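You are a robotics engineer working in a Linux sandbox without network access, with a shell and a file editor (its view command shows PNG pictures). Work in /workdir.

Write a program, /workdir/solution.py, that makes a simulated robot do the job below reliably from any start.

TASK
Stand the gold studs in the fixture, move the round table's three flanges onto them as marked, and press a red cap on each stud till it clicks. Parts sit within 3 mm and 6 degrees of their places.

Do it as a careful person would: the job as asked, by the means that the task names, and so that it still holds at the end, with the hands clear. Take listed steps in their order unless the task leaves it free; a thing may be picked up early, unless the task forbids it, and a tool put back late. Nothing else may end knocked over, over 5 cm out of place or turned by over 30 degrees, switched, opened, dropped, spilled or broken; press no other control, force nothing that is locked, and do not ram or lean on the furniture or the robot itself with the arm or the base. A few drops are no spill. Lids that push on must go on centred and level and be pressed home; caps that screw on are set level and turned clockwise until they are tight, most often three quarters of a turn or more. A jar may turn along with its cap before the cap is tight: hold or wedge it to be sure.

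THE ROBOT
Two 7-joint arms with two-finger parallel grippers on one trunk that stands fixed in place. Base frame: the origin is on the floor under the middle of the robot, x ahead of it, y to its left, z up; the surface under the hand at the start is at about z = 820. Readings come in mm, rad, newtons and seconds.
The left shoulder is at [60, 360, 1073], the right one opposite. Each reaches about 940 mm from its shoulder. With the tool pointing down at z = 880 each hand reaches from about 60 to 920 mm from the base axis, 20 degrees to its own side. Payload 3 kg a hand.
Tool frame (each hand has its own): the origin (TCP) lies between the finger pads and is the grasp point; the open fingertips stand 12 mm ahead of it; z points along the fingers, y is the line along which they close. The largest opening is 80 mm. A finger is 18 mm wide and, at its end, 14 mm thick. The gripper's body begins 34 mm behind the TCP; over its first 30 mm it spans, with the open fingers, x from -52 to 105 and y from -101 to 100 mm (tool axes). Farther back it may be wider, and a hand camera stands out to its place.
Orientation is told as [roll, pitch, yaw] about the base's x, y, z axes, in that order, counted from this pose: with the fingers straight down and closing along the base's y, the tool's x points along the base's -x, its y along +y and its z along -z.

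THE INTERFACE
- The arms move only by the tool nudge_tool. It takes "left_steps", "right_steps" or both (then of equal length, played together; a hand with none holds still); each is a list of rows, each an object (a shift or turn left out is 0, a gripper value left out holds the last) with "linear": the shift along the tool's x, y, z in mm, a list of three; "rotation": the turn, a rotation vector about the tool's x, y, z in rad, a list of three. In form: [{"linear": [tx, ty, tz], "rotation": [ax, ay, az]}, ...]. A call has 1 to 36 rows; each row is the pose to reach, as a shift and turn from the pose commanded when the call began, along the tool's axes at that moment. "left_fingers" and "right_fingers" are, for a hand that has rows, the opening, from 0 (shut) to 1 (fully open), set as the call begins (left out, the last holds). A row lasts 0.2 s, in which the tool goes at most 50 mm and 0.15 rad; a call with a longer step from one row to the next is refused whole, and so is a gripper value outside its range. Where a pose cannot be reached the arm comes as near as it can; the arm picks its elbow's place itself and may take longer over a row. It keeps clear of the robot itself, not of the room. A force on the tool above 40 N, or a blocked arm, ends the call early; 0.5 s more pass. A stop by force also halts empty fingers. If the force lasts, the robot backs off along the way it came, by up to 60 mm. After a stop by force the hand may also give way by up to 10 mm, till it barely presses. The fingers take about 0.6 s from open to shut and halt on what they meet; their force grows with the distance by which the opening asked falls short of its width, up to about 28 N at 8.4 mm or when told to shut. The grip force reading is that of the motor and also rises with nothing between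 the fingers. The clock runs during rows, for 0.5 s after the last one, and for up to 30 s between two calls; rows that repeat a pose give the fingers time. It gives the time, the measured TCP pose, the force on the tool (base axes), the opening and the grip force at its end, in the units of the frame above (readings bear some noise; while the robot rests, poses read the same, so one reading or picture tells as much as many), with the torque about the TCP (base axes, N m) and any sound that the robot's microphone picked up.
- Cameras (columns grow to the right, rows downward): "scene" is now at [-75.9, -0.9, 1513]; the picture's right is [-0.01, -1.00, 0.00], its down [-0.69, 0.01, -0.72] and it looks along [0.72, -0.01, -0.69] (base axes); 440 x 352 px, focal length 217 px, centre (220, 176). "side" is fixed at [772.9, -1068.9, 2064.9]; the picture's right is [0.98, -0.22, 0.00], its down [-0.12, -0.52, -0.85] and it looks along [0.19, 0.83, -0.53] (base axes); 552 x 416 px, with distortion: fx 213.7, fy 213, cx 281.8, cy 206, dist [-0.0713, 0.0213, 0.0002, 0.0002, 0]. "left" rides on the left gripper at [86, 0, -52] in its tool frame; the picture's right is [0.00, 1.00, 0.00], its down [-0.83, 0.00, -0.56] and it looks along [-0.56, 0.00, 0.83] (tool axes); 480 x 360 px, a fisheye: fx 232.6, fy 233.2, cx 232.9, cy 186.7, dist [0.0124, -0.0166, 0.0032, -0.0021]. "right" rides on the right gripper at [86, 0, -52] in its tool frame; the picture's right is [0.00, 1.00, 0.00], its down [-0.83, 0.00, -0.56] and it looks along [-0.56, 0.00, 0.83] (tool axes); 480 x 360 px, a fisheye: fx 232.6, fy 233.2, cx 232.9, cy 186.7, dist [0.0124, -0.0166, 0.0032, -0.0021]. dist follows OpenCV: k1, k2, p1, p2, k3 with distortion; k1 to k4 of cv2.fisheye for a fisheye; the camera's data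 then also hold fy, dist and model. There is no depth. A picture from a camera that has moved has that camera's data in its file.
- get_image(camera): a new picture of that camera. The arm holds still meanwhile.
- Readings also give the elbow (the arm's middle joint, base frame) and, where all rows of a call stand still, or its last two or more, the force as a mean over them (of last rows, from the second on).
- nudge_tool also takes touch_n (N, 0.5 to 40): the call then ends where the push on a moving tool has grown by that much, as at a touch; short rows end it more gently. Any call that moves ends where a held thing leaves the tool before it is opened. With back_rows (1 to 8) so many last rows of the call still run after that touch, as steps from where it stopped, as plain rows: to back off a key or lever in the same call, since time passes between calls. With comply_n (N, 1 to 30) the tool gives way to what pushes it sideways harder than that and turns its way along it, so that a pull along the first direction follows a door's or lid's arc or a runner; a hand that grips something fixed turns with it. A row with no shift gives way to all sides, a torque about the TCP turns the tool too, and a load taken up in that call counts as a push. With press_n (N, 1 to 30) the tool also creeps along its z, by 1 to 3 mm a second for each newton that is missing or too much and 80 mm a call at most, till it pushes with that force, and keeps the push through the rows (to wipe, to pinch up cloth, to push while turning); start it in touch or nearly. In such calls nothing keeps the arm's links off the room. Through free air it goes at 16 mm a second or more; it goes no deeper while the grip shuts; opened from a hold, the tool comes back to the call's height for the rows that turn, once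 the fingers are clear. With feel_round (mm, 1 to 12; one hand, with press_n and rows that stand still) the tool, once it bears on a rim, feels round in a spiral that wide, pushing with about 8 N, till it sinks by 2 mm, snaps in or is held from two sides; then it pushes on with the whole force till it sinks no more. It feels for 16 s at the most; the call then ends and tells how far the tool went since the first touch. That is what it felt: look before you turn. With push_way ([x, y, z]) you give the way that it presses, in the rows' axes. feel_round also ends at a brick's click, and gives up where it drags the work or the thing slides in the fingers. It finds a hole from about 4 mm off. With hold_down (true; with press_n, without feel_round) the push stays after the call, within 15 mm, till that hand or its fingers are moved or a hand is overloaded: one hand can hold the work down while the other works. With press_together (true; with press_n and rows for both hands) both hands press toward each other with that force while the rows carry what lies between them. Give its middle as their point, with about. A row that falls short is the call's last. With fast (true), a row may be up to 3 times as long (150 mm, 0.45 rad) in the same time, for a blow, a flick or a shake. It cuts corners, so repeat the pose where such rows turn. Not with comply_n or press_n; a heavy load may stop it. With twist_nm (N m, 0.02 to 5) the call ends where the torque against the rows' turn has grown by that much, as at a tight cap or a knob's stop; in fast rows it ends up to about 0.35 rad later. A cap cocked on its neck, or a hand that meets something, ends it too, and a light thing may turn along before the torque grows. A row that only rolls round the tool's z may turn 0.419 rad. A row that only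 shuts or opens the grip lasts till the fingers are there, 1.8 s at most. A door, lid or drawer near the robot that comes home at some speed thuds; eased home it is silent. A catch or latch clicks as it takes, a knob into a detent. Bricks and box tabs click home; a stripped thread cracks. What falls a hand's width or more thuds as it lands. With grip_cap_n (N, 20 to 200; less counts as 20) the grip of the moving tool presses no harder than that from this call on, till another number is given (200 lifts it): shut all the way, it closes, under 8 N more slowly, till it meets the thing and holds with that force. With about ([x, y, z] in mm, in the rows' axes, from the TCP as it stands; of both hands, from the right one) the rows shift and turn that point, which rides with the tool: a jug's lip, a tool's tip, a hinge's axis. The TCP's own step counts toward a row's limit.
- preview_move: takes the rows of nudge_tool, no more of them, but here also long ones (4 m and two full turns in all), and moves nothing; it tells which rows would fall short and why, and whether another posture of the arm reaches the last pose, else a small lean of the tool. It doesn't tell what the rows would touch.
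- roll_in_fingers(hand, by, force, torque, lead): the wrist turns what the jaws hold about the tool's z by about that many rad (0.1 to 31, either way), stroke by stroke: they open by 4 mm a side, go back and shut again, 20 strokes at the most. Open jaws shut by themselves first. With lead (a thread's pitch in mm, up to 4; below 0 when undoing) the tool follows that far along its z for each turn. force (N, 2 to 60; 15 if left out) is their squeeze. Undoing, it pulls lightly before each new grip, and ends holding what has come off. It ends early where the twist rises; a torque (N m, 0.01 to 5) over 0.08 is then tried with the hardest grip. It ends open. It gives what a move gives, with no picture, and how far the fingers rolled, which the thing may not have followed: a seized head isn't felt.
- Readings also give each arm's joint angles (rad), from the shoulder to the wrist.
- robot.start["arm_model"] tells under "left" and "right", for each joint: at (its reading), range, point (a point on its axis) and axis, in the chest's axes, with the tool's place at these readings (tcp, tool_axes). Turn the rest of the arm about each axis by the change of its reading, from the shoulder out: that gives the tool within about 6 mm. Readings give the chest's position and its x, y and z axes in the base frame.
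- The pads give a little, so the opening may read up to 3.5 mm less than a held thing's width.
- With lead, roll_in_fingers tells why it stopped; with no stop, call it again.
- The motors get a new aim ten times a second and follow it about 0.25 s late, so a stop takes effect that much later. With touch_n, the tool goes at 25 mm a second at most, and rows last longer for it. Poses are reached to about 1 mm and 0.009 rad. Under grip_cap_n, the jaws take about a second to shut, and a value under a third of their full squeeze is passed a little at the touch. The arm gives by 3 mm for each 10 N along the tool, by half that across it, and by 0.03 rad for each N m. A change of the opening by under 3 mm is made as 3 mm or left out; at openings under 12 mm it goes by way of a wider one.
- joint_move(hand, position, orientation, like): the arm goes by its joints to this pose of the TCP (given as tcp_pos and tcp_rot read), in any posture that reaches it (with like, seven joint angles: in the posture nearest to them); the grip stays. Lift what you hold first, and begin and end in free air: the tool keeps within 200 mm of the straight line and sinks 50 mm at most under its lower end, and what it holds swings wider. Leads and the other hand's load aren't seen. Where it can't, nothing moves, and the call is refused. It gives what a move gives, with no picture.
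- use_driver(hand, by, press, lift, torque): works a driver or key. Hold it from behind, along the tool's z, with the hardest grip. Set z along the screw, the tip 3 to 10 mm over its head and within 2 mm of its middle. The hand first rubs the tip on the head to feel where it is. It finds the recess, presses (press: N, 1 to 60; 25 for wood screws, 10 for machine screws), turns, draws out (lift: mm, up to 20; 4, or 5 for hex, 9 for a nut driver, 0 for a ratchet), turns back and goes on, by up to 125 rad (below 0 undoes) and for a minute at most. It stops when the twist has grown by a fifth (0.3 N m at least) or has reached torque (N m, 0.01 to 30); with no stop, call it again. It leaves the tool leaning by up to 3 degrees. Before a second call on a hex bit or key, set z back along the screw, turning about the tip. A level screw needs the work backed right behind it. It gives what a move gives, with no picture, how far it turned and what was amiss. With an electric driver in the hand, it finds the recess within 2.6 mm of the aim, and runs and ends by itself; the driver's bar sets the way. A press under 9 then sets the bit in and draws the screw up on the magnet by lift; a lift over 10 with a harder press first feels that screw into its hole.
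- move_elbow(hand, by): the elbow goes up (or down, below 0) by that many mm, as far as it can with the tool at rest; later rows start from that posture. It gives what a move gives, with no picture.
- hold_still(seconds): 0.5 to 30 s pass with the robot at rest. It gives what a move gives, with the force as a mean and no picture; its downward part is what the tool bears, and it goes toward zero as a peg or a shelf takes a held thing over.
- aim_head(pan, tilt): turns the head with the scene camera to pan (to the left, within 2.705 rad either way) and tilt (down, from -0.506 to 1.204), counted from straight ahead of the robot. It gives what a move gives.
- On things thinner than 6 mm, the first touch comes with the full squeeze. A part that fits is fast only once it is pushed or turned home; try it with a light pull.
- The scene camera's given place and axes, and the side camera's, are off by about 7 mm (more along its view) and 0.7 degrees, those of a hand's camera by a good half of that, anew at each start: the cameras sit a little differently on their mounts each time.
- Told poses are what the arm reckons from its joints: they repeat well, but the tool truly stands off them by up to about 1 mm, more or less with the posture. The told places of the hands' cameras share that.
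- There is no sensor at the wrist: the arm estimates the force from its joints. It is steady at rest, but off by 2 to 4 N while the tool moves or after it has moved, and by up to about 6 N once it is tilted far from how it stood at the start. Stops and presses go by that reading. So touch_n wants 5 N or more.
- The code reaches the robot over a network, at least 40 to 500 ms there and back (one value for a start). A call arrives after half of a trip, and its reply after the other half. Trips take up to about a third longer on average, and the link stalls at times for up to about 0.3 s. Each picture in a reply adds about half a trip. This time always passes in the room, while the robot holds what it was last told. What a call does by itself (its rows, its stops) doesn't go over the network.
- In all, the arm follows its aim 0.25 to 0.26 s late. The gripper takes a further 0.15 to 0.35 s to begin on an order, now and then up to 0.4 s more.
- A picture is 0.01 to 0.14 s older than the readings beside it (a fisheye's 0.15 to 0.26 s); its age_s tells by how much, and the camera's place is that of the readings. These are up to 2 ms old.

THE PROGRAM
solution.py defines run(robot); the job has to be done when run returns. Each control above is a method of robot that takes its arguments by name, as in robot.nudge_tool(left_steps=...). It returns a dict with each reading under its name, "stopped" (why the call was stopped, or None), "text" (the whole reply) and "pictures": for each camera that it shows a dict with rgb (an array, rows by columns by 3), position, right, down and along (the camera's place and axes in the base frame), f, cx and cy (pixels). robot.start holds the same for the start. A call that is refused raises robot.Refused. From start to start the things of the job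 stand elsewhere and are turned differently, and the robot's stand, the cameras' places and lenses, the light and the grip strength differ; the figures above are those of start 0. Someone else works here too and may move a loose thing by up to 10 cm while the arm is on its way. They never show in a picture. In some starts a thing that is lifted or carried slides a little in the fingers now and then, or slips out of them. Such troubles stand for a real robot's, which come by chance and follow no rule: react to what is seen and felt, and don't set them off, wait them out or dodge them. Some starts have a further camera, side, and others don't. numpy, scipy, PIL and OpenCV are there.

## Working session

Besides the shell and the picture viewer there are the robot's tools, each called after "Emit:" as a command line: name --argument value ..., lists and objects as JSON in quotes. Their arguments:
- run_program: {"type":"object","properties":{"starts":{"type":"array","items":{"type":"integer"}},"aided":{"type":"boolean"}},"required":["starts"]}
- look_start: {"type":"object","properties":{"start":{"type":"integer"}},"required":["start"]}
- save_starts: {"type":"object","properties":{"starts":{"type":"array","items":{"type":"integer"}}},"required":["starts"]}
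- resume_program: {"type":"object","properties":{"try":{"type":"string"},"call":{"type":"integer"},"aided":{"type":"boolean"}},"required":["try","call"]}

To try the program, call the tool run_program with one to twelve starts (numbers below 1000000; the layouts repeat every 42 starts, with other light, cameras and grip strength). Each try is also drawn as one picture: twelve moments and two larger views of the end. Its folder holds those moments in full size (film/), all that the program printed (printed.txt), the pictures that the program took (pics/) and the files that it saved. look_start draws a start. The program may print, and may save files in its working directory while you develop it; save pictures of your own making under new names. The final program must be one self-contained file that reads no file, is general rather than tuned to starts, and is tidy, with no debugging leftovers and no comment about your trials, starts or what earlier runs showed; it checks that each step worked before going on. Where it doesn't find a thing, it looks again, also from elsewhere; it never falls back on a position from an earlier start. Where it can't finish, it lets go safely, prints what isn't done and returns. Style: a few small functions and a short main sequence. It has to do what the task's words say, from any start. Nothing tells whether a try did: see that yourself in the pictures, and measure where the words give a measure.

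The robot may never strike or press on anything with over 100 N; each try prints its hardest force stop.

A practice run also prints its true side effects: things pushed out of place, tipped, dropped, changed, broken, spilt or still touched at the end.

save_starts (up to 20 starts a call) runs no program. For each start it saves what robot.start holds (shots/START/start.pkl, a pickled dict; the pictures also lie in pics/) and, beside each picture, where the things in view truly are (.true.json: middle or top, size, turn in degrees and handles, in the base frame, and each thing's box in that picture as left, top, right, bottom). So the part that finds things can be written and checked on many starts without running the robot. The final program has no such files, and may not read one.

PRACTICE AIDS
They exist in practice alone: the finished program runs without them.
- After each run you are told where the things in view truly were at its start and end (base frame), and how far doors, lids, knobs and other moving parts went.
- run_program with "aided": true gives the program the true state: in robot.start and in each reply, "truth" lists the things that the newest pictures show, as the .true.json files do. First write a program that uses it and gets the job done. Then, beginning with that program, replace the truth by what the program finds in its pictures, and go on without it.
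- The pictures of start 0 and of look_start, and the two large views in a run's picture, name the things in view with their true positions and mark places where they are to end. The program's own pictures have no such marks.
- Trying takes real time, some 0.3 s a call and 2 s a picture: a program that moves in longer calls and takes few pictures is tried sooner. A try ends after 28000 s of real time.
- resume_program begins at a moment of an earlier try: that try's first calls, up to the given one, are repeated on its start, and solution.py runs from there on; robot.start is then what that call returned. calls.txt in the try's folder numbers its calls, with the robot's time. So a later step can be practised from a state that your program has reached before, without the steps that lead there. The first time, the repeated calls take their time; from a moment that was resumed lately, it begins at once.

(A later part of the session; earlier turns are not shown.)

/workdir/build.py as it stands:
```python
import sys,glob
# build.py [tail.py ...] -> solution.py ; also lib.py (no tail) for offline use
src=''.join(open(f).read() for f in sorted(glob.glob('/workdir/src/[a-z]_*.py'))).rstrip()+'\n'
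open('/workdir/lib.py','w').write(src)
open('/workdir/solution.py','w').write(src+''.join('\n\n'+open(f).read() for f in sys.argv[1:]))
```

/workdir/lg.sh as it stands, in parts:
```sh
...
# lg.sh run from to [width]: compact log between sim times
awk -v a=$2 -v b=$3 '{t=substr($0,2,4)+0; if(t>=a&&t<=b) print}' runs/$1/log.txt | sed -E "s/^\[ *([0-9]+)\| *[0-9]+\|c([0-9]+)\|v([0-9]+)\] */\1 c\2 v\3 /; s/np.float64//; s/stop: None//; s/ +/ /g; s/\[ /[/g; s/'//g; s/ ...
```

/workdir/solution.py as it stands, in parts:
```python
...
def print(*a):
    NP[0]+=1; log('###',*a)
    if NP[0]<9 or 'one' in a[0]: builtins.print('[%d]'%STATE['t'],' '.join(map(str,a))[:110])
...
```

Emit:
run_program --starts '[459566,506,548,542,584,626,520,562,535,577,523,537]' --aided true

```text
start 459566: the program ran to its end; ended at 254 s after 162 calls; force stops 0; side effects: studded flange was pushed out of place; picture: runs/043_start459566/film.png
truly, at the start (base frame, mm): gold stud middle [570.0, -202.0, 838.0], turned -170.0 degrees; gold stud middle [669.0, 329.0, 838.0], turned -155.0 degrees; gold stud middle [524.0, 99.0, 838.0], turned 66.0 degrees; gold stud middle [636.0, -129.0, 838.0], turned -163.0 degrees; gold stud middle [552.0, 108.0, 827.0], turned -100.0 degrees; gold stud middle [578.0, -163.0, 838.0], turned -85.0 degrees; brass flange middle [887.0, 291.0, 893.0], turned -96.0 degrees; copper flange middle [847.0, 529.0, 891.0], turned -172.0 degrees; blue flange middle [723.0, 369.0, 894.0], turned -11.0 degrees; red thread cap middle [522.0, -121.0, 827.0], turned -171.0 degrees; red thread cap middle [605.0, 313.0, 831.0], turned 6.0 degrees; red thread cap middle [552.0, 197.0, 827.0], turned -131.0 degrees; red thread cap middle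 [732.0, 146.0, 830.0], turned 46.0 degrees; red thread cap middle [534.0, 147.0, 827.0], turned -57.0 degrees; red thread cap middle [678.0, -183.0, 827.0], turned 22.0 degrees; round table power switch middle [631.0, 152.0, 872.0], turned to 0.0 degrees (shut 0.0, open 90.0)
truly, at the end (base frame, mm): gold stud middle [570.0, -202.0, 838.0], turned -170.0 degrees; gold stud middle [669.0, 329.0, 838.0], turned -155.0 degrees; gold stud middle [524.0, 99.0, 838.0], turned 66.0 degrees; gold stud middle [636.0, -129.0, 838.0], turned -163.0 degrees; gold stud middle [552.0, 108.0, 827.0], turned -100.0 degrees; gold stud middle [578.0, -163.0, 838.0], turned -85.0 degrees; brass flange middle [887.0, 291.0, 893.0], turned -96.0 degrees; copper flange middle [847.0, 529.0, 891.0], turned -172.0 degrees; blue flange middle [723.0, 369.0, 894.0], turned -11.0 degrees; red thread cap middle [522.0, -121.0, 827.0], turned -171.0 degrees; red thread cap middle [605.0, 313.0, 831.0], turned 6.0 degrees; red thread cap middle [552.0, 197.0, 827.0], turned -131.0 degrees; red thread cap middle [429.0, 206.0, 827.0], turned -150.0 degrees; red thread cap middle [534.0, 147.0, 827.0], turned -57.0 degrees; red thread cap middle [678.0, -183.0, 827.0], turned 22.0 degrees; bare studded flange middle [384.0, 7.0, 837.0], turned 60.0 degrees
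truly, parts that move: round table power switch turns from 0 (shut) to 90 (open) degrees: 0 at the start, 0 to 0 on the way, 0 at the end; small round table turns from 0 (shut) to 360 (open) degrees: -0 at the start, -0 to -0 on the way, -0 at the end; round table index button slides from 0 (shut) to 4 (open) mm: -0 at the start, -0 to -0 on the way, -0 at the end; first press button slides from 0 (shut) to 4 (open) mm: -0 at the start, -0 to -0 on the way, -0 at the end; reset button slides from 0 (shut) to 4 (open) mm: -0 at the start, -0 to -0 on the way, -0 at the end; upper bench drawer slides from 0 (shut) to 360 (open) mm: 0 at the start, 0 to 0 on the way, 0 at the end; scale pan slides from 0 (shut) to 8 (open) mm: -0 at the start, -0 to -0 on the way, -0 at the end; gauge plunger slides from 0 (shut) to 70 (open) mm: 0 at the start, 0 to 0 on the way, 0 at the end
[254] gather done

start 506: the program ran to its end; ended at 273 s after 181 calls; force stops 0; side effects: studded flange was pushed out of place; picture: runs/043_start506/film.png
truly, at the start (base frame, mm): gold stud middle [570.0, -202.0, 838.0], turned -170.0 degrees; gold stud middle [669.0, 329.0, 838.0], turned -155.0 degrees; gold stud middle [524.0, 99.0, 838.0], turned 66.0 degrees; gold stud middle [636.0, -129.0, 838.0], turned -163.0 degrees; gold stud middle [552.0, 108.0, 827.0], turned -100.0 degrees; gold stud middle [578.0, -163.0, 838.0], turned -85.0 degrees; brass flange middle [887.0, 291.0, 893.0], turned -96.0 degrees; copper flange middle [847.0, 529.0, 891.0], turned -172.0 degrees; blue flange middle [723.0, 369.0, 894.0], turned -11.0 degrees; red thread cap middle [522.0, -121.0, 827.0], turned -171.0 degrees; red thread cap middle [605.0, 313.0, 831.0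], turned 6.0 degrees; red thread cap middle [552.0, 197.0, 827.0], turned -131.0 degrees; red thread cap middle [732.0, 146.0, 830.0], turned 46.0 degrees; red thread cap middle [534.0, 147.0, 827.0], turned -57.0 degrees; red thread cap middle [678.0, -183.0, 827.0], turned 22.0 degrees; gauge plunger middle [903.0, -215.0, 1027.0], slid to 0.0 (shut 0.0, open 70.0)
truly, at the end (base frame, mm): gold stud middle [570.0, -202.0, 838.0], turned -170.0 degrees; gold stud middle [669.0, 329.0, 838.0], turned -155.0 degrees; gold stud middle [524.0, 99.0, 838.0], turned 66.0 degrees; gold stud middle [636.0, -129.0, 838.0], turned -163.0 degrees; gold stud middle [552.0, 108.0, 827.0], turned -100.0 degrees; gold stud middle [578.0, -163.0, 838.0], turned -85.0 degrees; brass flange middle [887.0, 291.0, 893.0], turned -96.0 degrees; copper flange middle [847.0, 529.0, 891.0], turned -172.0 degrees; blue flange middle [723.0, 369.0, 894.0], turned -11.0 degrees; red thread cap middle [522.0, -121.0, 827.0], turned -171.0 degrees; red thread cap middle [605.0, 313.0, 831.0], turned 6.0 degrees; red thread cap middle [552.0, 197.0, 827.0], turned -131.0 degrees; red thread cap middle [432.0, 203.0, 827.0], turned 29.0 degrees; red thread cap middle [534.0, 147.0, 827.0], turned -57.0 degrees; red thread cap middle [678.0, -183.0, 827.0], turned 22.0 degrees; round table power switch middle [631.0, 152.0, 872.0], turned to 0.0 degrees (shut 0.0, open 90.0)
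truly, parts that move: gauge plunger slides from 0 (shut) to 70 (open) mm: 0 at the start, 0 to 0 on the way, 0 at the end; round table power switch turns from 0 (shut) to 90 (open) degrees: 0 at the start, 0 to 0 on the way, 0 at the end; small round table turns from 0 (shut) to 360 (open) degrees: -0 at the start, -0 to -0 on the way, -0 at the end; round table index button slides from 0 (shut) to 4 (open) mm: -0 at the start, -0 to -0 on the way, -0 at the end; scale pan slides from 0 (shut) to 8 (open) mm: -0 at the start, -0 to -0 on the way, -0 at the end; first press button slides from 0 (shut) to 4 (open) mm: -0 at the start, -0 to -0 on the way, -0 at the end; reset button slides from 0 (shut) to 4 (open) mm: -0 at the start, -0 to -0 on the way, -0 at the end; mode switch turns from 0 (shut) to 90 (open) degrees: -0 at the start, -0 to -0 on the way, -0 at the end
[272] gather done

start 548: the program ran to its end; ended at 242 s after 150 calls; force stops 0; side effects: studded flange was pushed out of place; picture: runs/043_start548/film.png
truly, at the start (base frame, mm): gold stud middle [570.0, -202.0, 838.0], turned -170.0 degrees; gold stud middle [669.0, 329.0, 838.0], turned -155.0 degrees; gold stud middle [524.0, 99.0, 838.0], turned 66.0 degrees; gold stud middle [636.0, -129.0, 838.0], turned -163.0 degrees; gold stud middle [552.0, 108.0, 827.0], turned -100.0 degrees; gold stud middle [578.0, -163.0, 838.0], turned -85.0 degrees; brass flange middle [887.0, 291.0, 893.0], turned -96.0 degrees; copper flange middle [847.0, 529.0, 891.0], turned -172.0 degrees; blue flange middle [723.0, 369.0, 894.0], turned -11.0 degrees; red thread cap middle [522.0, -121.0, 827.0], turned -171.0 degrees; red thread cap middle [605.0, 313.0, 831.0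], turned 6.0 degrees; red thread cap middle [552.0, 197.0, 827.0], turned -131.0 degrees; red thread cap middle [732.0, 146.0, 830.0], turned 46.0 degrees; red thread cap middle [534.0, 147.0, 827.0], turned -57.0 degrees; red thread cap middle [678.0, -183.0, 827.0], turned 22.0 degrees; round table power switch middle [631.0, 152.0, 872.0], turned to 0.0 degrees (shut 0.0, open 90.0)
truly, at the end (base frame, mm): gold stud middle [570.0, -202.0, 838.0], turned -170.0 degrees; gold stud middle [669.0, 329.0, 838.0], turned -155.0 degrees; gold stud middle [524.0, 99.0, 838.0], turned 66.0 degrees; gold stud middle [636.0, -129.0, 838.0], turned -163.0 degrees; gold stud middle [552.0, 108.0, 827.0], turned -100.0 degrees; gold stud middle [578.0, -163.0, 838.0], turned -85.0 degrees; brass flange middle [887.0, 291.0, 893.0], turned -96.0 degrees; copper flange middle [847.0, 529.0, 891.0], turned -172.0 degrees; blue flange middle [723.0, 369.0, 894.0], turned -11.0 degrees; red thread cap middle [522.0, -121.0, 827.0], turned -171.0 degrees; red thread cap middle [605.0, 313.0, 831.0], turned 6.0 degrees; red thread cap middle [552.0, 197.0, 827.0], turned -131.0 degrees; red thread cap middle [431.0, 206.0, 827.0], turned 30.0 degrees; red thread cap middle [534.0, 147.0, 827.0], turned -57.0 degrees; red thread cap middle [678.0, -183.0, 827.0], turned 22.0 degrees; round table power switch middle [631.0, 152.0, 872.0], turned to 0.0 degrees (shut 0.0, open 90.0)
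truly, parts that move: round table power switch turns from 0 (shut) to 90 (open) degrees: 0 at the start, 0 to 0 on the way, 0 at the end; small round table turns from 0 (shut) to 360 (open) degrees: -0 at the start, -0 to -0 on the way, -0 at the end; round table index button slides from 0 (shut) to 4 (open) mm: -0 at the start, -0 to -0 on the way, -0 at the end; first press button slides from 0 (shut) to 4 (open) mm: -0 at the start, -0 to -0 on the way, -0 at the end; reset button slides from 0 (shut) to 4 (open) mm: -0 at the start, -0 to -0 on the way, -0 at the end; upper bench drawer slides from 0 (shut) to 360 (open) mm: 0 at the start, 0 to 0 on the way, 0 at the end; scale power button slides from 0 (shut) to 4 (open) mm: -0 at the start, -0 to -0 on the way, -0 at the end; scale pan slides from 0 (shut) to 8 (open) mm: -0 at the start, -0 to -0 on the way, -0 at the end
[242] gather done

start 542: the program ran to its end; ended at 329 s after 214 calls; force stops 0; side effects: studded flange was pushed out of place; picture: runs/043_start542/film.png
truly, at the start (base frame, mm): gold stud middle [794.0, 236.0, 838.0], turned 78.0 degrees; gold stud middle [669.0, 72.0, 838.0], turned -56.0 degrees; gold stud middle [638.0, 29.0, 838.0], turned 122.0 degrees; gold stud middle [756.0, -273.0, 838.0], turned -32.0 degrees; gold stud middle [780.0, -232.0, 838.0], turned 63.0 degrees; gold stud middle [633.0, 146.0, 838.0], turned 159.0 degrees; brass flange middle [929.0, 185.0, 893.0], turned 175.0 degrees; copper flange middle [924.0, 412.0, 894.0], turned 83.0 degrees; blue flange middle [787.0, 325.0, 891.0], turned -90.0 degrees; red thread cap middle [748.0, -5.0, 827.0], turned 59.0 degrees; red thread cap middle [653.0, -264.0, 827.0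], turned 160.0 degrees; red thread cap middle [777.0, -192.0, 827.0], turned 79.0 degrees; red thread cap middle [685.0, -213.0, 827.0], turned 56.0 degrees; red thread cap middle [642.0, -209.0, 827.0], turned 85.0 degrees; stud middle [799.0, -89.0, 841.0], turned 88.0 degrees; stud middle [811.0, -75.0, 840.0], turned -87.0 degrees
truly, at the end (base frame, mm): gold stud middle [794.0, 236.0, 838.0], turned 78.0 degrees; gold stud middle [669.0, 72.0, 838.0], turned -56.0 degrees; gold stud middle [638.0, 29.0, 838.0], turned 122.0 degrees; gold stud middle [756.0, -273.0, 838.0], turned -32.0 degrees; gold stud middle [780.0, -232.0, 838.0], turned 63.0 degrees; gold stud middle [633.0, 146.0, 838.0], turned 159.0 degrees; brass flange middle [929.0, 185.0, 893.0], turned 175.0 degrees; copper flange middle [924.0, 412.0, 894.0], turned 83.0 degrees; blue flange middle [787.0, 325.0, 891.0], turned -90.0 degrees; red thread cap middle [748.0, -5.0, 827.0], turned 59.0 degrees; red thread cap middle [526.0, 214.0, 827.0], turned 152.0 degrees; red thread cap middle [653.0, -264.0, 827.0], turned 160.0 degrees; red thread cap middle [777.0, -192.0, 827.0], turned 79.0 degrees; red thread cap middle [685.0, -213.0, 827.0], turned 56.0 degrees; red thread cap middle [642.0, -209.0, 827.0], turned 85.0 degrees; round table power switch middle [731.0, 102.0, 872.0], turned to 0.0 degrees (shut 0.0, open 90.0)
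truly, parts that move: round table power switch turns from 0 (shut) to 90 (open) degrees: 0 at the start, 0 to 0 on the way, 0 at the end; small round table turns from 0 (shut) to 360 (open) degrees: 0 at the start, 0 to 0 on the way, 0 at the end; round table index button slides from 0 (shut) to 4 (open) mm: -0 at the start, -0 to -0 on the way, -0 at the end; first press button slides from 0 (shut) to 4 (open) mm: -0 at the start, -0 to -0 on the way, -0 at the end; reset button slides from 0 (shut) to 4 (open) mm: -0 at the start, -0 to -0 on the way, -0 at the end; jog button slides from 0 (shut) to 4 (open) mm: -0 at the start, -0 to -0 on the way, -0 at the end; mode switch turns from 0 (shut) to 90 (open) degrees: -0 at the start, -0 to -0 on the way, -0 at the end; scale pan slides from 0 (shut) to 8 (open) mm: -0 at the start, -0 to -0 on the way, -0 at the end
[328] gather done

start 584: the program ran to its end; ended at 407 s after 223 calls; force stops 0; side effects: studded flange was pushed out of place; picture: runs/043_start584/film.png
truly, at the start (base frame, mm): gold stud middle [794.0, 236.0, 838.0], turned 78.0 degrees; gold stud middle [669.0, 72.0, 838.0], turned -56.0 degrees; gold stud middle [638.0, 29.0, 838.0], turned 122.0 degrees; gold stud middle [756.0, -273.0, 838.0], turned -32.0 degrees; gold stud middle [780.0, -232.0, 838.0], turned 63.0 degrees; gold stud middle [633.0, 146.0, 838.0], turned 159.0 degrees; brass flange middle [929.0, 185.0, 893.0], turned 175.0 degrees; copper flange middle [924.0, 412.0, 894.0], turned 83.0 degrees; blue flange middle [787.0, 325.0, 891.0], turned -90.0 degrees; red thread cap middle [748.0, -5.0, 827.0], turned 59.0 degrees; red thread cap middle [827.0, 113.0, 827.0], turned 106.0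 degrees; red thread cap middle [653.0, -264.0, 827.0], turned 160.0 degrees; red thread cap middle [777.0, -192.0, 827.0], turned 79.0 degrees; red thread cap middle [685.0, -213.0, 827.0], turned 56.0 degrees; red thread cap middle [642.0, -209.0, 827.0], turned 85.0 degrees; stud middle [799.0, -89.0, 841.0], turned 88.0 degrees
truly, at the end (base frame, mm): gold stud middle [794.0, 236.0, 838.0], turned 78.0 degrees; gold stud middle [669.0, 72.0, 838.0], turned -56.0 degrees; gold stud middle [638.0, 29.0, 838.0], turned 122.0 degrees; gold stud middle [756.0, -273.0, 838.0], turned -32.0 degrees; gold stud middle [780.0, -232.0, 838.0], turned 63.0 degrees; gold stud middle [633.0, 146.0, 838.0], turned 159.0 degrees; brass flange middle [929.0, 185.0, 893.0], turned 175.0 degrees; copper flange middle [924.0, 412.0, 894.0], turned 83.0 degrees; blue flange middle [787.0, 325.0, 891.0], turned -90.0 degrees; red thread cap middle [748.0, -5.0, 827.0], turned 59.0 degrees; red thread cap middle [527.0, 260.0, 827.0], turned -27.0 degrees; red thread cap middle [653.0, -264.0, 827.0], turned 160.0 degrees; red thread cap middle [777.0, -192.0, 827.0], turned 79.0 degrees; red thread cap middle [685.0, -213.0, 827.0], turned 56.0 degrees; red thread cap middle [642.0, -209.0, 827.0], turned 85.0 degrees; round table power switch middle [731.0, 102.0, 872.0], turned to 0.0 degrees (shut 0.0, open 90.0)
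truly, parts that move: round table power switch turns from 0 (shut) to 90 (open) degrees: 0 at the start, 0 to 0 on the way, 0 at the end; small round table turns from 0 (shut) to 360 (open) degrees: 0 at the start, 0 to 0 on the way, 0 at the end; round table index button slides from 0 (shut) to 4 (open) mm: -0 at the start, -0 to -0 on the way, -0 at the end; first press button slides from 0 (shut) to 4 (open) mm: -0 at the start, -0 to -0 on the way, -0 at the end; reset button slides from 0 (shut) to 4 (open) mm: -0 at the start, -0 to -0 on the way, -0 at the end; scale power button slides from 0 (shut) to 4 (open) mm: -0 at the start, -0 to -0 on the way, -0 at the end; scale pan slides from 0 (shut) to 8 (open) mm: -0 at the start, -0 to -0 on the way, -0 at the end; scale tare button slides from 0 (shut) to 4 (open) mm: -0 at the start, -0 to -0 on the way, -0 at the end
[405] gather done

start 626: the program ran to its end; ended at 316 s after 161 calls; force stops 0; side effects: studded flange was pushed out of place; picture: runs/043_start626/film.png
truly, at the start (base frame, mm): gold stud middle [794.0, 236.0, 838.0], turned 78.0 degrees; gold stud middle [669.0, 72.0, 838.0], turned -56.0 degrees; gold stud middle [638.0, 29.0, 838.0], turned 122.0 degrees; gold stud middle [756.0, -273.0, 838.0], turned -32.0 degrees; gold stud middle [780.0, -232.0, 838.0], turned 63.0 degrees; gold stud middle [633.0, 146.0, 838.0], turned 159.0 degrees; brass flange middle [929.0, 185.0, 893.0], turned 175.0 degrees; copper flange middle [924.0, 412.0, 894.0], turned 83.0 degrees; blue flange middle [787.0, 325.0, 891.0], turned -90.0 degrees; red thread cap middle [748.0, -5.0, 827.0], turned 59.0 degrees; red thread cap middle [827.0, 113.0, 827.0], turned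 106.0 degrees; red thread cap middle [653.0, -264.0, 827.0], turned 160.0 degrees; red thread cap middle [777.0, -192.0, 827.0], turned 79.0 degrees; red thread cap middle [685.0, -213.0, 827.0], turned 56.0 degrees; red thread cap middle [642.0, -209.0, 827.0], turned 85.0 degrees; round table power switch middle [731.0, 102.0, 872.0], turned to 0.0 degrees (shut 0.0, open 90.0)
truly, at the end (base frame, mm): gold stud middle [794.0, 236.0, 838.0], turned 78.0 degrees; gold stud middle [669.0, 72.0, 838.0], turned -56.0 degrees; gold stud middle [638.0, 29.0, 838.0], turned 122.0 degrees; gold stud middle [756.0, -273.0, 838.0], turned -32.0 degrees; gold stud middle [780.0, -232.0, 838.0], turned 63.0 degrees; gold stud middle [633.0, 146.0, 838.0], turned 159.0 degrees; brass flange middle [929.0, 185.0, 893.0], turned 175.0 degrees; copper flange middle [924.0, 412.0, 894.0], turned 83.0 degrees; blue flange middle [787.0, 325.0, 891.0], turned -90.0 degrees; red thread cap middle [748.0, -5.0, 827.0], turned 59.0 degrees; red thread cap middle [525.0, 302.0, 827.0], turned -27.0 degrees; red thread cap middle [653.0, -264.0, 827.0], turned 160.0 degrees; red thread cap middle [777.0, -192.0, 827.0], turned 79.0 degrees; red thread cap middle [685.0, -213.0, 827.0], turned 56.0 degrees; red thread cap middle [642.0, -209.0, 827.0], turned 85.0 degrees; round table power switch middle [731.0, 102.0, 872.0], turned to 0.0 degrees (shut 0.0, open 90.0)
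truly, parts that move: round table power switch turns from 0 (shut) to 90 (open) degrees: 0 at the start, 0 to 0 on the way, 0 at the end; small round table turns from 0 (shut) to 360 (open) degrees: 0 at the start, 0 to 0 on the way, 0 at the end; round table index button slides from 0 (shut) to 4 (open) mm: -0 at the start, -0 to -0 on the way, -0 at the end; first press button slides from 0 (shut) to 4 (open) mm: -0 at the start, -0 to -0 on the way, -0 at the end; reset button slides from 0 (shut) to 4 (open) mm: -0 at the start, -0 to -0 on the way, -0 at the end; scale pan slides from 0 (shut) to 8 (open) mm: -0 at the start, -0 to -0 on the way, -0 at the end; gauge plunger slides from 0 (shut) to 70 (open) mm: 0 at the start, 0 to 0 on the way, 0 at the end; scale power button slides from 0 (shut) to 4 (open) mm: -0 at the start, -0 to -0 on the way, -0 at the end
[315] gather done

start 520: the program ran to its end; ended at 348 s after 189 calls; force stops 0; side effects: studded flange was pushed out of place; picture: runs/043_start520/film.png
truly, at the start (base frame, mm): gold stud middle [581.0, -8.0, 838.0], turned -24.0 degrees; gold stud middle [652.0, -154.0, 843.0], turned -90.0 degrees; gold stud middle [695.0, -275.0, 838.0], turned 80.0 degrees; gold stud middle [736.0, 148.0, 838.0], turned -164.0 degrees; gold stud middle [672.0, -363.0, 838.0], turned -106.0 degrees; gold stud middle [769.0, -55.0, 838.0], turned -153.0 degrees; brass flange middle [785.0, 90.0, 893.0], turned -35.0 degrees; copper flange middle [853.0, 309.0, 893.0], turned -63.0 degrees; blue flange middle [737.0, 225.0, 891.0], turned -90.0 degrees; red thread cap middle [645.0, -321.0, 827.0], turned -160.0 degrees; red thread cap middle [537.0, 110.0, 827.0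], turned 156.0 degrees; red thread cap middle [590.0, -316.0, 827.0], turned 62.0 degrees; red thread cap middle [694.0, -174.0, 827.0], turned 51.0 degrees; red thread cap middle [730.0, -356.0, 827.0], turned -76.0 degrees; round table power switch middle [681.0, 2.0, 872.0], turned to 0.0 degrees (shut 0.0, open 90.0); small round table middle [865.0, 225.0, 882.0], turned to 0.0 degrees (shut 0.0, open 360.0)
truly, at the end (base frame, mm): gold stud middle [581.0, -8.0, 838.0], turned -24.0 degrees; gold stud middle [652.0, -154.0, 843.0], turned -90.0 degrees; gold stud middle [695.0, -275.0, 838.0], turned 80.0 degrees; gold stud middle [736.0, 148.0, 838.0], turned -164.0 degrees; gold stud middle [672.0, -363.0, 838.0], turned -106.0 degrees; gold stud middle [436.0, -56.0, 838.0], turned -153.0 degrees; brass flange middle [785.0, 90.0, 893.0], turned -35.0 degrees; copper flange middle [853.0, 309.0, 893.0], turned -63.0 degrees; blue flange middle [737.0, 225.0, 891.0], turned -90.0 degrees; red thread cap middle [645.0, -321.0, 827.0], turned -160.0 degrees; red thread cap middle [479.0, 275.0, 827.0], turned 1.0 degrees; red thread cap middle [537.0, 110.0, 827.0], turned 156.0 degrees; red thread cap middle [590.0, -316.0, 827.0], turned 62.0 degrees; red thread cap middle [694.0, -174.0, 827.0], turned 51.0 degrees; round table power switch middle [681.0, 2.0, 872.0], turned to 0.0 degrees (shut 0.0, open 90.0); bare studded flange middle [436.0, -209.0, 837.0], turned -13.0 degrees
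truly, parts that move: round table power switch turns from 0 (shut) to 90 (open) degrees: 0 at the start, 0 to 0 on the way, 0 at the end; small round table turns from 0 (shut) to 360 (open) degrees: 0 at the start, 0 to 0 on the way, 0 at the end; round table index button slides from 0 (shut) to 4 (open) mm: -0 at the start, -0 to -0 on the way, -0 at the end; scale power button slides from 0 (shut) to 4 (open) mm: -0 at the start, -0 to -0 on the way, -0 at the end; first press button slides from 0 (shut) to 4 (open) mm: -0 at the start, -0 to -0 on the way, -0 at the end; reset button slides from 0 (shut) to 4 (open) mm: -0 at the start, -0 to -0 on the way, -0 at the end; jog button slides from 0 (shut) to 4 (open) mm: -0 at the start, -0 to -0 on the way, -0 at the end; mode switch turns from 0 (shut) to 90 (open) degrees: -0 at the start, -0 to -0 on the way, -0 at the end
[347] gather done

start 562: the program ran to its end; ended at 314 s after 200 calls; force stops 0; side effects: studded flange was pushed out of place; picture: runs/043_start562/film.png
truly, at the start (base frame, mm): gold stud middle [581.0, -8.0, 838.0], turned -24.0 degrees; gold stud middle [652.0, -154.0, 843.0], turned -90.0 degrees; gold stud middle [695.0, -275.0, 838.0], turned 80.0 degrees; gold stud middle [736.0, 148.0, 838.0], turned -164.0 degrees; gold stud middle [672.0, -363.0, 838.0], turned -106.0 degrees; gold stud middle [769.0, -55.0, 838.0], turned -153.0 degrees; brass flange middle [785.0, 90.0, 893.0], turned -35.0 degrees; copper flange middle [853.0, 309.0, 893.0], turned -63.0 degrees; blue flange middle [737.0, 225.0, 891.0], turned -90.0 degrees; red thread cap middle [645.0, -321.0, 827.0], turned -160.0 degrees; red thread cap middle [772.0, 2.0, 827.0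], turned -14.0 degrees; red thread cap middle [537.0, 110.0, 827.0], turned 156.0 degrees; red thread cap middle [590.0, -316.0, 827.0], turned 62.0 degrees; red thread cap middle [694.0, -174.0, 827.0], turned 51.0 degrees; red thread cap middle [730.0, -356.0, 827.0], turned -76.0 degrees; small round table middle [865.0, 225.0, 882.0], turned to 0.0 degrees (shut 0.0, open 360.0)
truly, at the end (base frame, mm): gold stud middle [581.0, -8.0, 838.0], turned -24.0 degrees; gold stud middle [652.0, -154.0, 843.0], turned -90.0 degrees; gold stud middle [695.0, -275.0, 838.0], turned 80.0 degrees; gold stud middle [736.0, 148.0, 838.0], turned -164.0 degrees; gold stud middle [672.0, -363.0, 838.0], turned -106.0 degrees; gold stud middle [436.0, -56.0, 838.0], turned -154.0 degrees; brass flange middle [785.0, 90.0, 893.0], turned -35.0 degrees; copper flange middle [853.0, 309.0, 893.0], turned -63.0 degrees; blue flange middle [737.0, 225.0, 891.0], turned -90.0 degrees; red thread cap middle [645.0, -321.0, 827.0], turned -160.0 degrees; red thread cap middle [476.0, 312.0, 832.0], turned 82.0 degrees; red thread cap middle [537.0, 110.0, 827.0], turned 156.0 degrees; red thread cap middle [590.0, -316.0, 827.0], turned 62.0 degrees; red thread cap middle [694.0, -174.0, 827.0], turned 51.0 degrees; round table power switch middle [681.0, 2.0, 872.0], turned to 0.0 degrees (shut 0.0, open 90.0); bare studded flange middle [437.0, -208.0, 837.0], turned 167.0 degrees
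truly, parts that move: small round table turns from 0 (shut) to 360 (open) degrees: 0 at the start, 0 to 0 on the way, 0 at the end; round table power switch turns from 0 (shut) to 90 (open) degrees: 0 at the start, 0 to 0 on the way, 0 at the end; round table index button slides from 0 (shut) to 4 (open) mm: -0 at the start, -0 to -0 on the way, -0 at the end; scale power button slides from 0 (shut) to 4 (open) mm: -0 at the start, -0 to -0 on the way, -0 at the end; first press button slides from 0 (shut) to 4 (open) mm: -0 at the start, -0 to -0 on the way, -0 at the end; reset button slides from 0 (shut) to 4 (open) mm: -0 at the start, -0 to -0 on the way, -0 at the end; upper bench drawer slides from 0 (shut) to 360 (open) mm: 0 at the start, 0 to 0 on the way, 0 at the end; scale pan slides from 0 (shut) to 8 (open) mm: -0 at the start, -0 to -0 on the way, -0 at the end
[304] Setback: a cap has slipped out
[313] gather done

start 535: the program ran to its end; ended at 359 s after 243 calls; force stops 0; side effects: studded flange was pushed out of place; picture: runs/043_start535/film.png
truly, at the start (base frame, mm): gold stud middle [700.0, 1.0, 827.0], turned -58.0 degrees; gold stud middle [591.0, 124.0, 838.0], turned 0.0 degrees; gold stud middle [614.0, -211.0, 838.0], turned 84.0 degrees; gold stud middle [760.0, 203.0, 838.0], turned 156.0 degrees; gold stud middle [723.0, -260.0, 838.0], turned -163.0 degrees; gold stud middle [591.0, -264.0, 838.0], turned -125.0 degrees; brass flange middle [926.0, 230.0, 894.0], turned 50.0 degrees; copper flange middle [886.0, 447.0, 894.0], turned 81.0 degrees; blue flange middle [749.0, 371.0, 894.0], turned -100.0 degrees; red thread cap middle [780.0, 127.0, 827.0], turned 37.0 degrees; red thread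 cap middle [691.0, -84.0, 827.0], turned 14.0 degrees; red thread cap middle [740.0, -217.0, 827.0], turned -65.0 degrees; red thread cap middle [634.0, -39.0, 835.0], turned 85.0 degrees; red thread cap middle [715.0, 211.0, 827.0], turned -72.0 degrees; red thread cap middle [615.0, 52.0, 827.0], turned 61.0 degrees; bare studded flange middle [685.0, -615.0, 837.0], turned -98.0 degrees
truly, at the end (base frame, mm): gold stud middle [700.0, 1.0, 827.0], turned -58.0 degrees; gold stud middle [591.0, 124.0, 838.0], turned 0.0 degrees; gold stud middle [614.0, -211.0, 838.0], turned 84.0 degrees; gold stud middle [435.0, 133.0, 838.0], turned 138.0 degrees; gold stud middle [723.0, -260.0, 838.0], turned -163.0 degrees; gold stud middle [591.0, -264.0, 838.0], turned -125.0 degrees; brass flange middle [926.0, 230.0, 894.0], turned 50.0 degrees; copper flange middle [886.0, 447.0, 894.0], turned 81.0 degrees; blue flange middle [749.0, 371.0, 894.0], turned -100.0 degrees; red thread cap middle [479.0, 154.0, 827.0], turned 53.0 degrees; red thread cap middle [691.0, -84.0, 827.0], turned 14.0 degrees; red thread cap middle [740.0, -217.0, 827.0], turned -65.0 degrees; red thread cap middle [634.0, -39.0, 835.0], turned 85.0 degrees; red thread cap middle [480.0, 23.0, 827.0], turned -60.0 degrees; red thread cap middle [615.0, 52.0, 827.0], turned 61.0 degrees; round table power switch middle [681.0, 102.0, 872.0], turned to 0.0 degrees (shut 0.0, open 90.0)
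truly, parts that move: round table power switch turns from 0 (shut) to 90 (open) degrees: 0 at the start, 0 to 0 on the way, 0 at the end; round table index button slides from 0 (shut) to 4 (open) mm: -0 at the start, -0 to -0 on the way, -0 at the end; small round table turns from 0 (shut) to 360 (open) degrees: 0 at the start, 0 to 0 on the way, 0 at the end; first press button slides from 0 (shut) to 4 (open) mm: -0 at the start, -0 to -0 on the way, -0 at the end
[358] gather done

start 577: the program ran to its end; ended at 365 s after 236 calls; force stops 0; side effects: studded flange was pushed out of place; picture: runs/043_start577/film.png
truly, at the start (base frame, mm): gold stud middle [700.0, 1.0, 827.0], turned -58.0 degrees; gold stud middle [591.0, 124.0, 838.0], turned 0.0 degrees; gold stud middle [614.0, -211.0, 838.0], turned 84.0 degrees; gold stud middle [760.0, 203.0, 838.0], turned 156.0 degrees; gold stud middle [723.0, -260.0, 838.0], turned -163.0 degrees; gold stud middle [591.0, -264.0, 838.0], turned -125.0 degrees; brass flange middle [926.0, 230.0, 894.0], turned 50.0 degrees; copper flange middle [886.0, 447.0, 894.0], turned 81.0 degrees; blue flange middle [749.0, 371.0, 894.0], turned -100.0 degrees; red thread cap middle [780.0, 127.0, 827.0], turned 37.0 degrees; red thread cap middle [691.0, -84.0, 827.0], turned 14.0 degrees; red thread cap middle [740.0, -217.0, 827.0], turned -65.0 degrees; red thread cap middle [634.0, -39.0, 835.0], turned 85.0 degrees; red thread cap middle [715.0, 211.0, 827.0], turned -72.0 degrees; red thread cap middle [615.0, 52.0, 827.0], turned 61.0 degrees; stud middle [749.0, -89.0, 841.0], turned 88.0 degrees
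truly, at the end (base frame, mm): gold stud middle [700.0, 1.0, 827.0], turned -58.0 degrees; gold stud middle [591.0, 124.0, 838.0], turned 0.0 degrees; gold stud middle [614.0, -211.0, 838.0], turned 84.0 degrees; gold stud middle [435.0, 133.0, 838.0], turned 146.0 degrees; gold stud middle [723.0, -260.0, 838.0], turned -163.0 degrees; gold stud middle [591.0, -264.0, 838.0], turned -125.0 degrees; brass flange middle [926.0, 230.0, 894.0], turned 50.0 degrees; copper flange middle [886.0, 447.0, 894.0], turned 81.0 degrees; blue flange middle [749.0, 371.0, 894.0], turned -100.0 degrees; red thread cap middle [479.0, 175.0, 827.0], turned 55.0 degrees; red thread cap middle [691.0, -84.0, 827.0], turned 14.0 degrees; red thread cap middle [740.0, -217.0, 827.0], turned -65.0 degrees; red thread cap middle [634.0, -39.0, 835.0], turned 85.0 degrees; red thread cap middle [481.0, 47.0, 827.0], turned 151.0 degrees; red thread cap middle [615.0, 52.0, 827.0], turned 61.0 degrees; bare studded flange middle [433.0, -95.0, 837.0], turned 174.0 degrees
truly, parts that move: round table power switch turns from 0 (shut) to 90 (open) degrees: 0 at the start, 0 to 0 on the way, 0 at the end; small round table turns from 0 (shut) to 360 (open) degrees: 0 at the start, 0 to 0 on the way, 0 at the end; round table index button slides from 0 (shut) to 4 (open) mm: -0 at the start, -0 to -0 on the way, -0 at the end; first press button slides from 0 (shut) to 4 (open) mm: -0 at the start, -0 to -0 on the way, -0 at the end; reset button slides from 0 (shut) to 4 (open) mm: -0 at the start, -0 to -0 on the way, -0 at the end; upper bench drawer slides from 0 (shut) to 360 (open) mm: 0 at the start, 0 to 0 on the way, 0 at the end
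[364] gather done

start 523: the program ran to its end; ended at 269 s after 179 calls; force stops 0; side effects: studded flange was pushed out of place; picture: runs/043_start523/film.png
truly, at the start (base frame, mm): gold stud middle [489.0, -202.0, 838.0], turned 70.0 degrees; gold stud middle [507.0, 43.0, 827.0], turned -66.0 degrees; gold stud middle [506.0, 104.0, 838.0], turned -15.0 degrees; gold stud middle [633.0, -245.0, 838.0], turned 80.0 degrees; gold stud middle [619.0, -195.0, 838.0], turned -176.0 degrees; gold stud middle [657.0, 256.0, 838.0], turned -76.0 degrees; brass flange middle [824.0, 244.0, 893.0], turned 113.0 degrees; copper flange middle [812.0, 414.0, 894.0], turned -4.0 degrees; blue flange middle [667.0, 368.0, 891.0], turned 78.0 degrees; red thread cap middle [636.0, 191.0, 827.0], turned 173.0 degrees; red thread cap middle [680.0, 13.0, 827.0], turned 109.0 degrees; red thread cap middle [535.0, -278.0, 827.0], turned 75.0 degrees; red thread cap middle [556.0, -230.0, 827.0], turned 47.0 degrees; red thread cap middle [605.0, -5.0, 827.0], turned -14.0 degrees; red thread cap middle [562.0, -68.0, 835.0], turned 118.0 degrees; gauge plunger middle [853.0, -265.0, 1027.0], slid to 0.0 (shut 0.0, open 70.0)
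truly, at the end (base frame, mm): gold stud middle [489.0, -202.0, 838.0], turned 70.0 degrees; gold stud middle [507.0, 43.0, 827.0], turned -66.0 degrees; gold stud middle [506.0, 104.0, 838.0], turned -15.0 degrees; brass flange middle [824.0, 244.0, 893.0], turned 113.0 degrees; copper flange middle [812.0, 414.0, 894.0], turned -4.0 degrees; blue flange middle [667.0, 368.0, 891.0], turned 78.0 degrees; red thread cap middle [364.0, 290.0, 827.0], turned 138.0 degrees; red thread cap middle [535.0, -278.0, 827.0], turned 75.0 degrees; red thread cap middle [556.0, -230.0, 827.0], turned 47.0 degrees; bare studded flange middle [336.0, 2.0, 837.0], turned 167.0 degrees; zinc-plated flange middle [536.0, 687.0, 839.0], turned -175.0 degrees; blackened flange middle [536.0, 687.0, 833.0], turned 95.0 degrees; green tray middle [536.0, 687.0, 840.0], turned -85.0 degrees; steel flange middle [536.0, 687.0, 827.0], turned -83.0 degrees; small round table middle [765.0, 325.0, 882.0], turned to 0.0 degrees (shut 0.0, open 360.0)
truly, parts that move: gauge plunger slides from 0 (shut) to 70 (open) mm: 0 at the start, 0 to 0 on the way, 0 at the end; round table power switch turns from 0 (shut) to 90 (open) degrees: 0 at the start, 0 to 0 on the way, 0 at the end; small round table turns from 0 (shut) to 360 (open) degrees: 0 at the start, 0 to 0 on the way, 0 at the end; round table index button slides from 0 (shut) to 4 (open) mm: -0 at the start, -0 to -0 on the way, -0 at the end; first press button slides from 0 (shut) to 4 (open) mm: -0 at the start, -0 to -0 on the way, -0 at the end; reset button slides from 0 (shut) to 4 (open) mm: -0 at the start, -0 to -0 on the way, -0 at the end; jog button slides from 0 (shut) to 4 (open) mm: -0 at the start, -0 to -0 on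 the way, -0 at the end; upper bench drawer slides from 0 (shut) to 360 (open) mm: 0 at the start, 0 to 0 on the way, 0 at the end
[238] Setback: a cap has slipped out
[269] gather done

start 537: the program ran to its end; ended at 245 s after 137 calls; force stops 0; side effects: none; picture: runs/043_start537/film.png
truly, at the start (base frame, mm): gold stud middle [590.0, 20.0, 838.0], turned 36.0 degrees; gold stud middle [726.0, 95.0, 838.0], turned 66.0 degrees; gold stud middle [627.0, -350.0, 838.0], turned 132.0 degrees; gold stud middle [773.0, -100.0, 838.0], turned 32.0 degrees; gold stud middle [688.0, 153.0, 838.0], turned -104.0 degrees; gold stud middle [687.0, -131.0, 838.0], turned -160.0 degrees; brass flange middle [865.0, 97.0, 891.0], turned 0.0 degrees; copper flange middle [879.0, 308.0, 894.0], turned -116.0 degrees; blue flange middle [737.0, 225.0, 891.0], turned -90.0 degrees; red thread cap middle [583.0, 131.0, 830.0], turned -162.0 degrees; red thread cap middle [591.0, -33.0, 827.0], turned -142.0 degrees; red thread cap middle [709.0, -273.0, 827.0], turned -103.0 degrees; red thread cap middle [606.0, -73.0, 827.0], turned 75.0 degrees; red thread cap middle [685.0, 69.0, 827.0], turned -165.0 degrees; round table index button middle [681.0, -59.0, 865.0], slid to -0.0 (shut 0.0, open 4.0); round table power switch middle [681.0, 2.0, 872.0], turned to 0.0 degrees (shut 0.0, open 90.0)
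truly, at the end (base frame, mm): gold stud middle [590.0, 20.0, 838.0], turned 36.0 degrees; gold stud middle [436.0, 55.0, 838.0], turned 56.0 degrees; gold stud middle [627.0, -350.0, 838.0], turned 132.0 degrees; gold stud middle [773.0, -100.0, 838.0], turned 32.0 degrees; gold stud middle [687.0, -131.0, 838.0], turned -160.0 degrees; brass flange middle [865.0, 97.0, 891.0], turned 0.0 degrees; copper flange middle [879.0, 308.0, 894.0], turned -116.0 degrees; blue flange middle [737.0, 225.0, 891.0], turned -90.0 degrees; red thread cap middle [591.0, -33.0, 827.0], turned -142.0 degrees; red thread cap middle [709.0, -273.0, 827.0], turned -103.0 degrees; red thread cap middle [524.0, -451.0, 827.0], turned 0.0 degrees; red thread cap middle [606.0, -73.0, 827.0], turned 75.0 degrees; red thread cap middle [480.0, -94.0, 827.0], turned 29.0 degrees; round table index button middle [681.0, -59.0, 865.0], slid to -0.0 (shut 0.0, open 4.0); round table power switch middle [681.0, 2.0, 872.0], turned to 0.0 degrees (shut 0.0, open 90.0); steel cup middle [760.0, -180.0, 845.0], turned -90.0 degrees
truly, parts that move: round table index button slides from 0 (shut) to 4 (open) mm: -0 at the start, -0 to -0 on the way, -0 at the end; round table power switch turns from 0 (shut) to 90 (open) degrees: 0 at the start, 0 to 0 on the way, 0 at the end; small round table turns from 0 (shut) to 360 (open) degrees: -0 at the start, -0 to -0 on the way, -0 at the end; upper bench drawer slides from 0 (shut) to 360 (open) mm: 0 at the start, 0 to 0 on the way, 0 at the end
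[244] gather done
```

```bash
cd /workdir && python t_roll.py | grep "^043"; grep -h "sweep" -A6 runs/043*/log.txt | grep -c "stop: stopped"; for r in runs/043*; do echo -n "$r "; grep -c "###" $r/log.txt; done | tr '\n' ' '
```

```text
043:459566 rake [ -84 -229  831   87] way 79 len 48 slant 7 -> moved 41 dir 79 turn -10 r 203
043:506 rake [ -84 -229  831   87] way 80 len 48 slant 6 -> moved 40 dir 82 turn -1 r 204
043:520 rake [ -93 -224  828   75] way 90 len 48 slant 14 -> moved 39 dir 87 turn 0 r 205
043:523 rake [-129 -134  827  264] way -149 len 19 slant 53 -> moved 10 dir -149 turn 14 r 196
043:535 shov [ -84 -198  827  308] way 130 len 20 slant 2 -> moved 14 dir 137 turn 8 r 210
043:537 shov [-180 -156  827  105] way 39 len 23 slant 65 -> moved 11 dir 13 turn -18 r 227
043:542 rake [ -88 -211  827   14] way 90 len 32 slant 75 -> moved 13 dir 169 turn 0 r 232
043:542 rake [ -88 -212  827  196] way 90 len 28 slant 74 -> moved 21 dir 90 turn -1 r 210
043:548 rake [ -83 -229  831  268] way 79 len 48 slant 8 -> moved 41 dir 84 turn -3 r 204
043:562 rake [ -93 -224  828   77] way 90 len 47 slant 13 -> moved 40 dir 87 turn -2 r 204
043:584 rake [ -87 -211  827   16] way 90 len 32 slant 73 -> moved 15 dir 167 turn -7 r 231
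043:584 rake [ -88 -212  827   15] way 90 len 27 slant 75 -> moved 21 dir 106 turn 8 r 212
043:626 rake [ -87 -211  827   19] way 90 len 32 slant 71 -> moved 23 dir 102 turn -1 r 209
3
runs/043_start459566 1 runs/043_start506 1 runs/043_start520 1 runs/043_start523 2 runs/043_start535 1 runs/043_start537 1 runs/043_start542 1 runs/043_start548 1 runs/043_start562 2 runs/043_start577 1 runs/043_start584 1 runs/043_start626 1 
```

```bash
cd /workdir && for r in 043_start542 043_start584 043_start626; do echo == $r; grep -A7 -E "^\[[^]]*\] *sweep" runs/$r/log.txt | grep -E "sweep|nudge" | sed -E "s/^\[ *([0-9]+)\| *[0-9]+\|c([0-9]+)\|v([0-9]+)\] */c\2 v\3 /; s/ +/ /g; s/\[ /[/g; s/\{'touch_n': 9\}//; s/stop: None//" | cut -c1-220; done
```

```text
== 043_start542
c173 v34 sweep left [-41.4 -319.3 862.5 -180. 35. 0. ] [-41.4 -319.3 862.5 -180. 35. 0. ] [-41.4 -319.3 855.5 -180. 35. 0. ] [-41.4 -291.3 855.5 -180. 35. 0. ] rise 0.0 grip [-31.2 -39.4 4.1 119.8 -35. 0. ]
c174 v34 nudge l  @ [-41.4 -319.4 862.7] F [-0.4 -2. 0.4] w 9.2  
c175 v34 nudge l  @ [-41.3 -318.5 862.1] F [-0.5 -0.3 -1.3] w 9.2  
c176 v34 nudge l  @ [-41.2 -320.2 855.6] F [-0.5 -0.6 -1.2] w 9.2  
c177 v34 nudge l  @ [-41.8 -290.7 856. ] F [-1.4 -0.3 0.1] w 9.2  
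c184 v34 nudge l {'touch_n': 6} @ [-390.5 -347.2 844.3] F [-0.6 -1.6 1.7] w 9.2  
c185 v34 nudge l {'left_fingers': 0.3} @ [-390.5 -347. 843.2] F [0.4 -1.9 2.8] w 24.0  
== 043_start584
c172 v33 sweep left [-41.6 -318.6 862.5 -180. 35. 0. ] [-41.6 -318.6 862.5 -180. 35. 0. ] [-41.6 -318.6 855.5 -180. 35. 0. ] [-41.6 -290.6 855.5 -180. 35. 0. ] rise 0.0 grip [-29.7 -40. 4.3 118.9 -34.9 0. ]
c173 v33 nudge l  @ [-41.2 -317.5 862.5] F [0. -1.1 -2.2] w 9.1  
c174 v33 nudge l  @ [-42.1 -319.4 862.5] F [-0.6 -1. -4. ] w 9.1  
c175 v33 nudge l  @ [-41.6 -318.6 854.9] F [-1.1 -1.3 -3.5] w 9.1  
c176 v33 nudge l  @ [-41.3 -289.9 856.2] F [-1.7 -1.1 -4.6] w 9.1  
c183 v33 nudge l {'touch_n': 6} @ [-391.2 -347.3 843.6] F [-0.9 0.6 1.7] w 9.1  
c184 v33 nudge l {'left_fingers': 0.3} @ [-391.6 -347.2 842.7] F [-1.1 -1.2 -0.4] w 24.1  
== 043_start626
c122 v24 sweep left [-40.7 -318.4 862.5 -180. 35. 0. ] [-40.7 -318.4 862.5 -180. 35. 0. ] [-40.7 -318.4 855.5 -180. 35. 0. ] [-40.8 -286.4 855.5 -180. 35. 0. ] rise 0.0 grip [-30.1 -40.5 4.5 119.9 -35.2 0. ]
c123 v24 nudge l  @ [-40.1 -317.8 862.1] F [-0.6 -0.3 -0.1] w 9.1  
c124 v24 nudge l  @ [-41. -318.2 862.1] F [-0.7 0. -0.5] w 9.1  
c125 v24 nudge l  @ [-40.5 -318.6 855.8] F [-0.9 -1.1 -0.9] w 9.1  
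c126 v24 nudge l  @ [-41.4 -286.6 855.6] F [0. -1.5 0.7] w 9.1  
c133 v24 nudge l {'touch_n': 6} @ [-390.9 -348.2 844.2] F [-0.8 -1. 0.5] w 9.1 stop: stopped in row 13 (left hand): the force on the tool changed by as muc 
c134 v24 nudge l {'left_fingers': 0.3} @ [-390.8 -348.2 844.4] F [-0.9 -0.7 2.6] w 24.1  
```

```bash
cd /workdir && python build.py && python -m py_compile solution.py && cp -r src src_044; grep -n -i -E "truth|pickle|open\(|debug|trial|earlier run|start [0-9]|TODO" solution.py; awk '{ if (length($0)>132) print FILENAME": "FNR": "length($0) }' solution.py; python -m pyflakes solution.py 2>/dev/null | head; sed -n '/^def finger_starts/,/^def finger_plans/p' solution.py; python -c "
import random
random.seed(771)
used={65673,3759,99114,83739,64583,50193,28139,80119,98613,76999,40276,16103,828960,28233,200726,205190,164981,459566,409229,177730,463760,299556,747433,775117}
ul={u%42 for u in used}
out=[]
while len(out)<12:
    s=random.randrange(1000,999999)
    if s%42 in ul or s%42 in {o%42 for o in out}: continue
    out.append(s)
print(out,[o%42 for o in out])"
```

```text
1734:    todo = [part for part in cell.all(*NEEDED) if not in_place(cell, part)]
1735:    high = [part for part in todo if part.kind != "stud" and over_place(cell, part)]
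1736:    studs, flanges, caps = ([part for part in todo if part.kind in kinds] for kinds in (["stud"], FLANGES, ["cap"]))
solution.py: 667: 135
solution.py: 1326: 134
def finger_starts(cell, part, sides, highest):
    """Poses of the hand with the fingertip, between two sides (tool y), just behind a part or in a flange's middle hole.

    Also gives the ways to push from them, how far these lean, and how unsure that is. The tip's leading edge keeps
    under the highest level: higher up, it would ride onto a lying cap and shoot it away."""
    way, yaw, pitch, aside, level = combinations(range(0, 360, 10), range(0, 360, 15), (0, 16, -16, 35), (0, -6, 6), (2, 5, 8))
    floor = part.centre[2] - 6.3 if part.flat else part.points()[:, 2].min()
    poses = pose_at(np.outer(floor + level + tip_drop(pitch), UP), yaw, pitch)
    tips, ahead = placed(np.array([*product((-9, 9), sides, (12.5, 4))]), poses) * [1, 1, 0], heading(way)
    lead = np.einsum("ijk,ik->ij", tips - tips.mean(1, keepdims=True), ahead).max(1)
    slack = (3.5 + lead + ((part.centre - part.points()) @ ahead.T).max(0)) * (not part.flat)
    poses[:, :2] = (part.centre - tips.mean(1) - slack[:, None] * ahead + aside[:, None] * heading(way + 90))[:, :2]
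    tilt = 9 * np.sin(np.radians(pitch))
    edge = (level + abs(tilt) - tilt * np.clip(2 * np.cos(np.radians(way - yaw)), -1, 1)) * (part.kind == "cap" and part.lying)
    doubts = 0.5 * abs((way - yaw + 45) % 90 - 45) + 1.5 * abs(aside) + 0.1 * abs(pitch) + level * (5 if part.flat else 1)
    doubts += 8 * np.maximum(edge - 9, 0) + np.minimum(*(arm.strain(poses) for arm in cell.arms))
    return [values[edge < highest] for values in (poses, way, 0 * way, doubts)]


def finger_plans(cell, part, found):
[394541, 488776, 319902, 573326, 739425, 801799, 707695, 323614, 737268, 176080, 590425, 459094] [35, 22, 30, 26, 15, 19, 37, 4, 0, 16, 31, 34]
```

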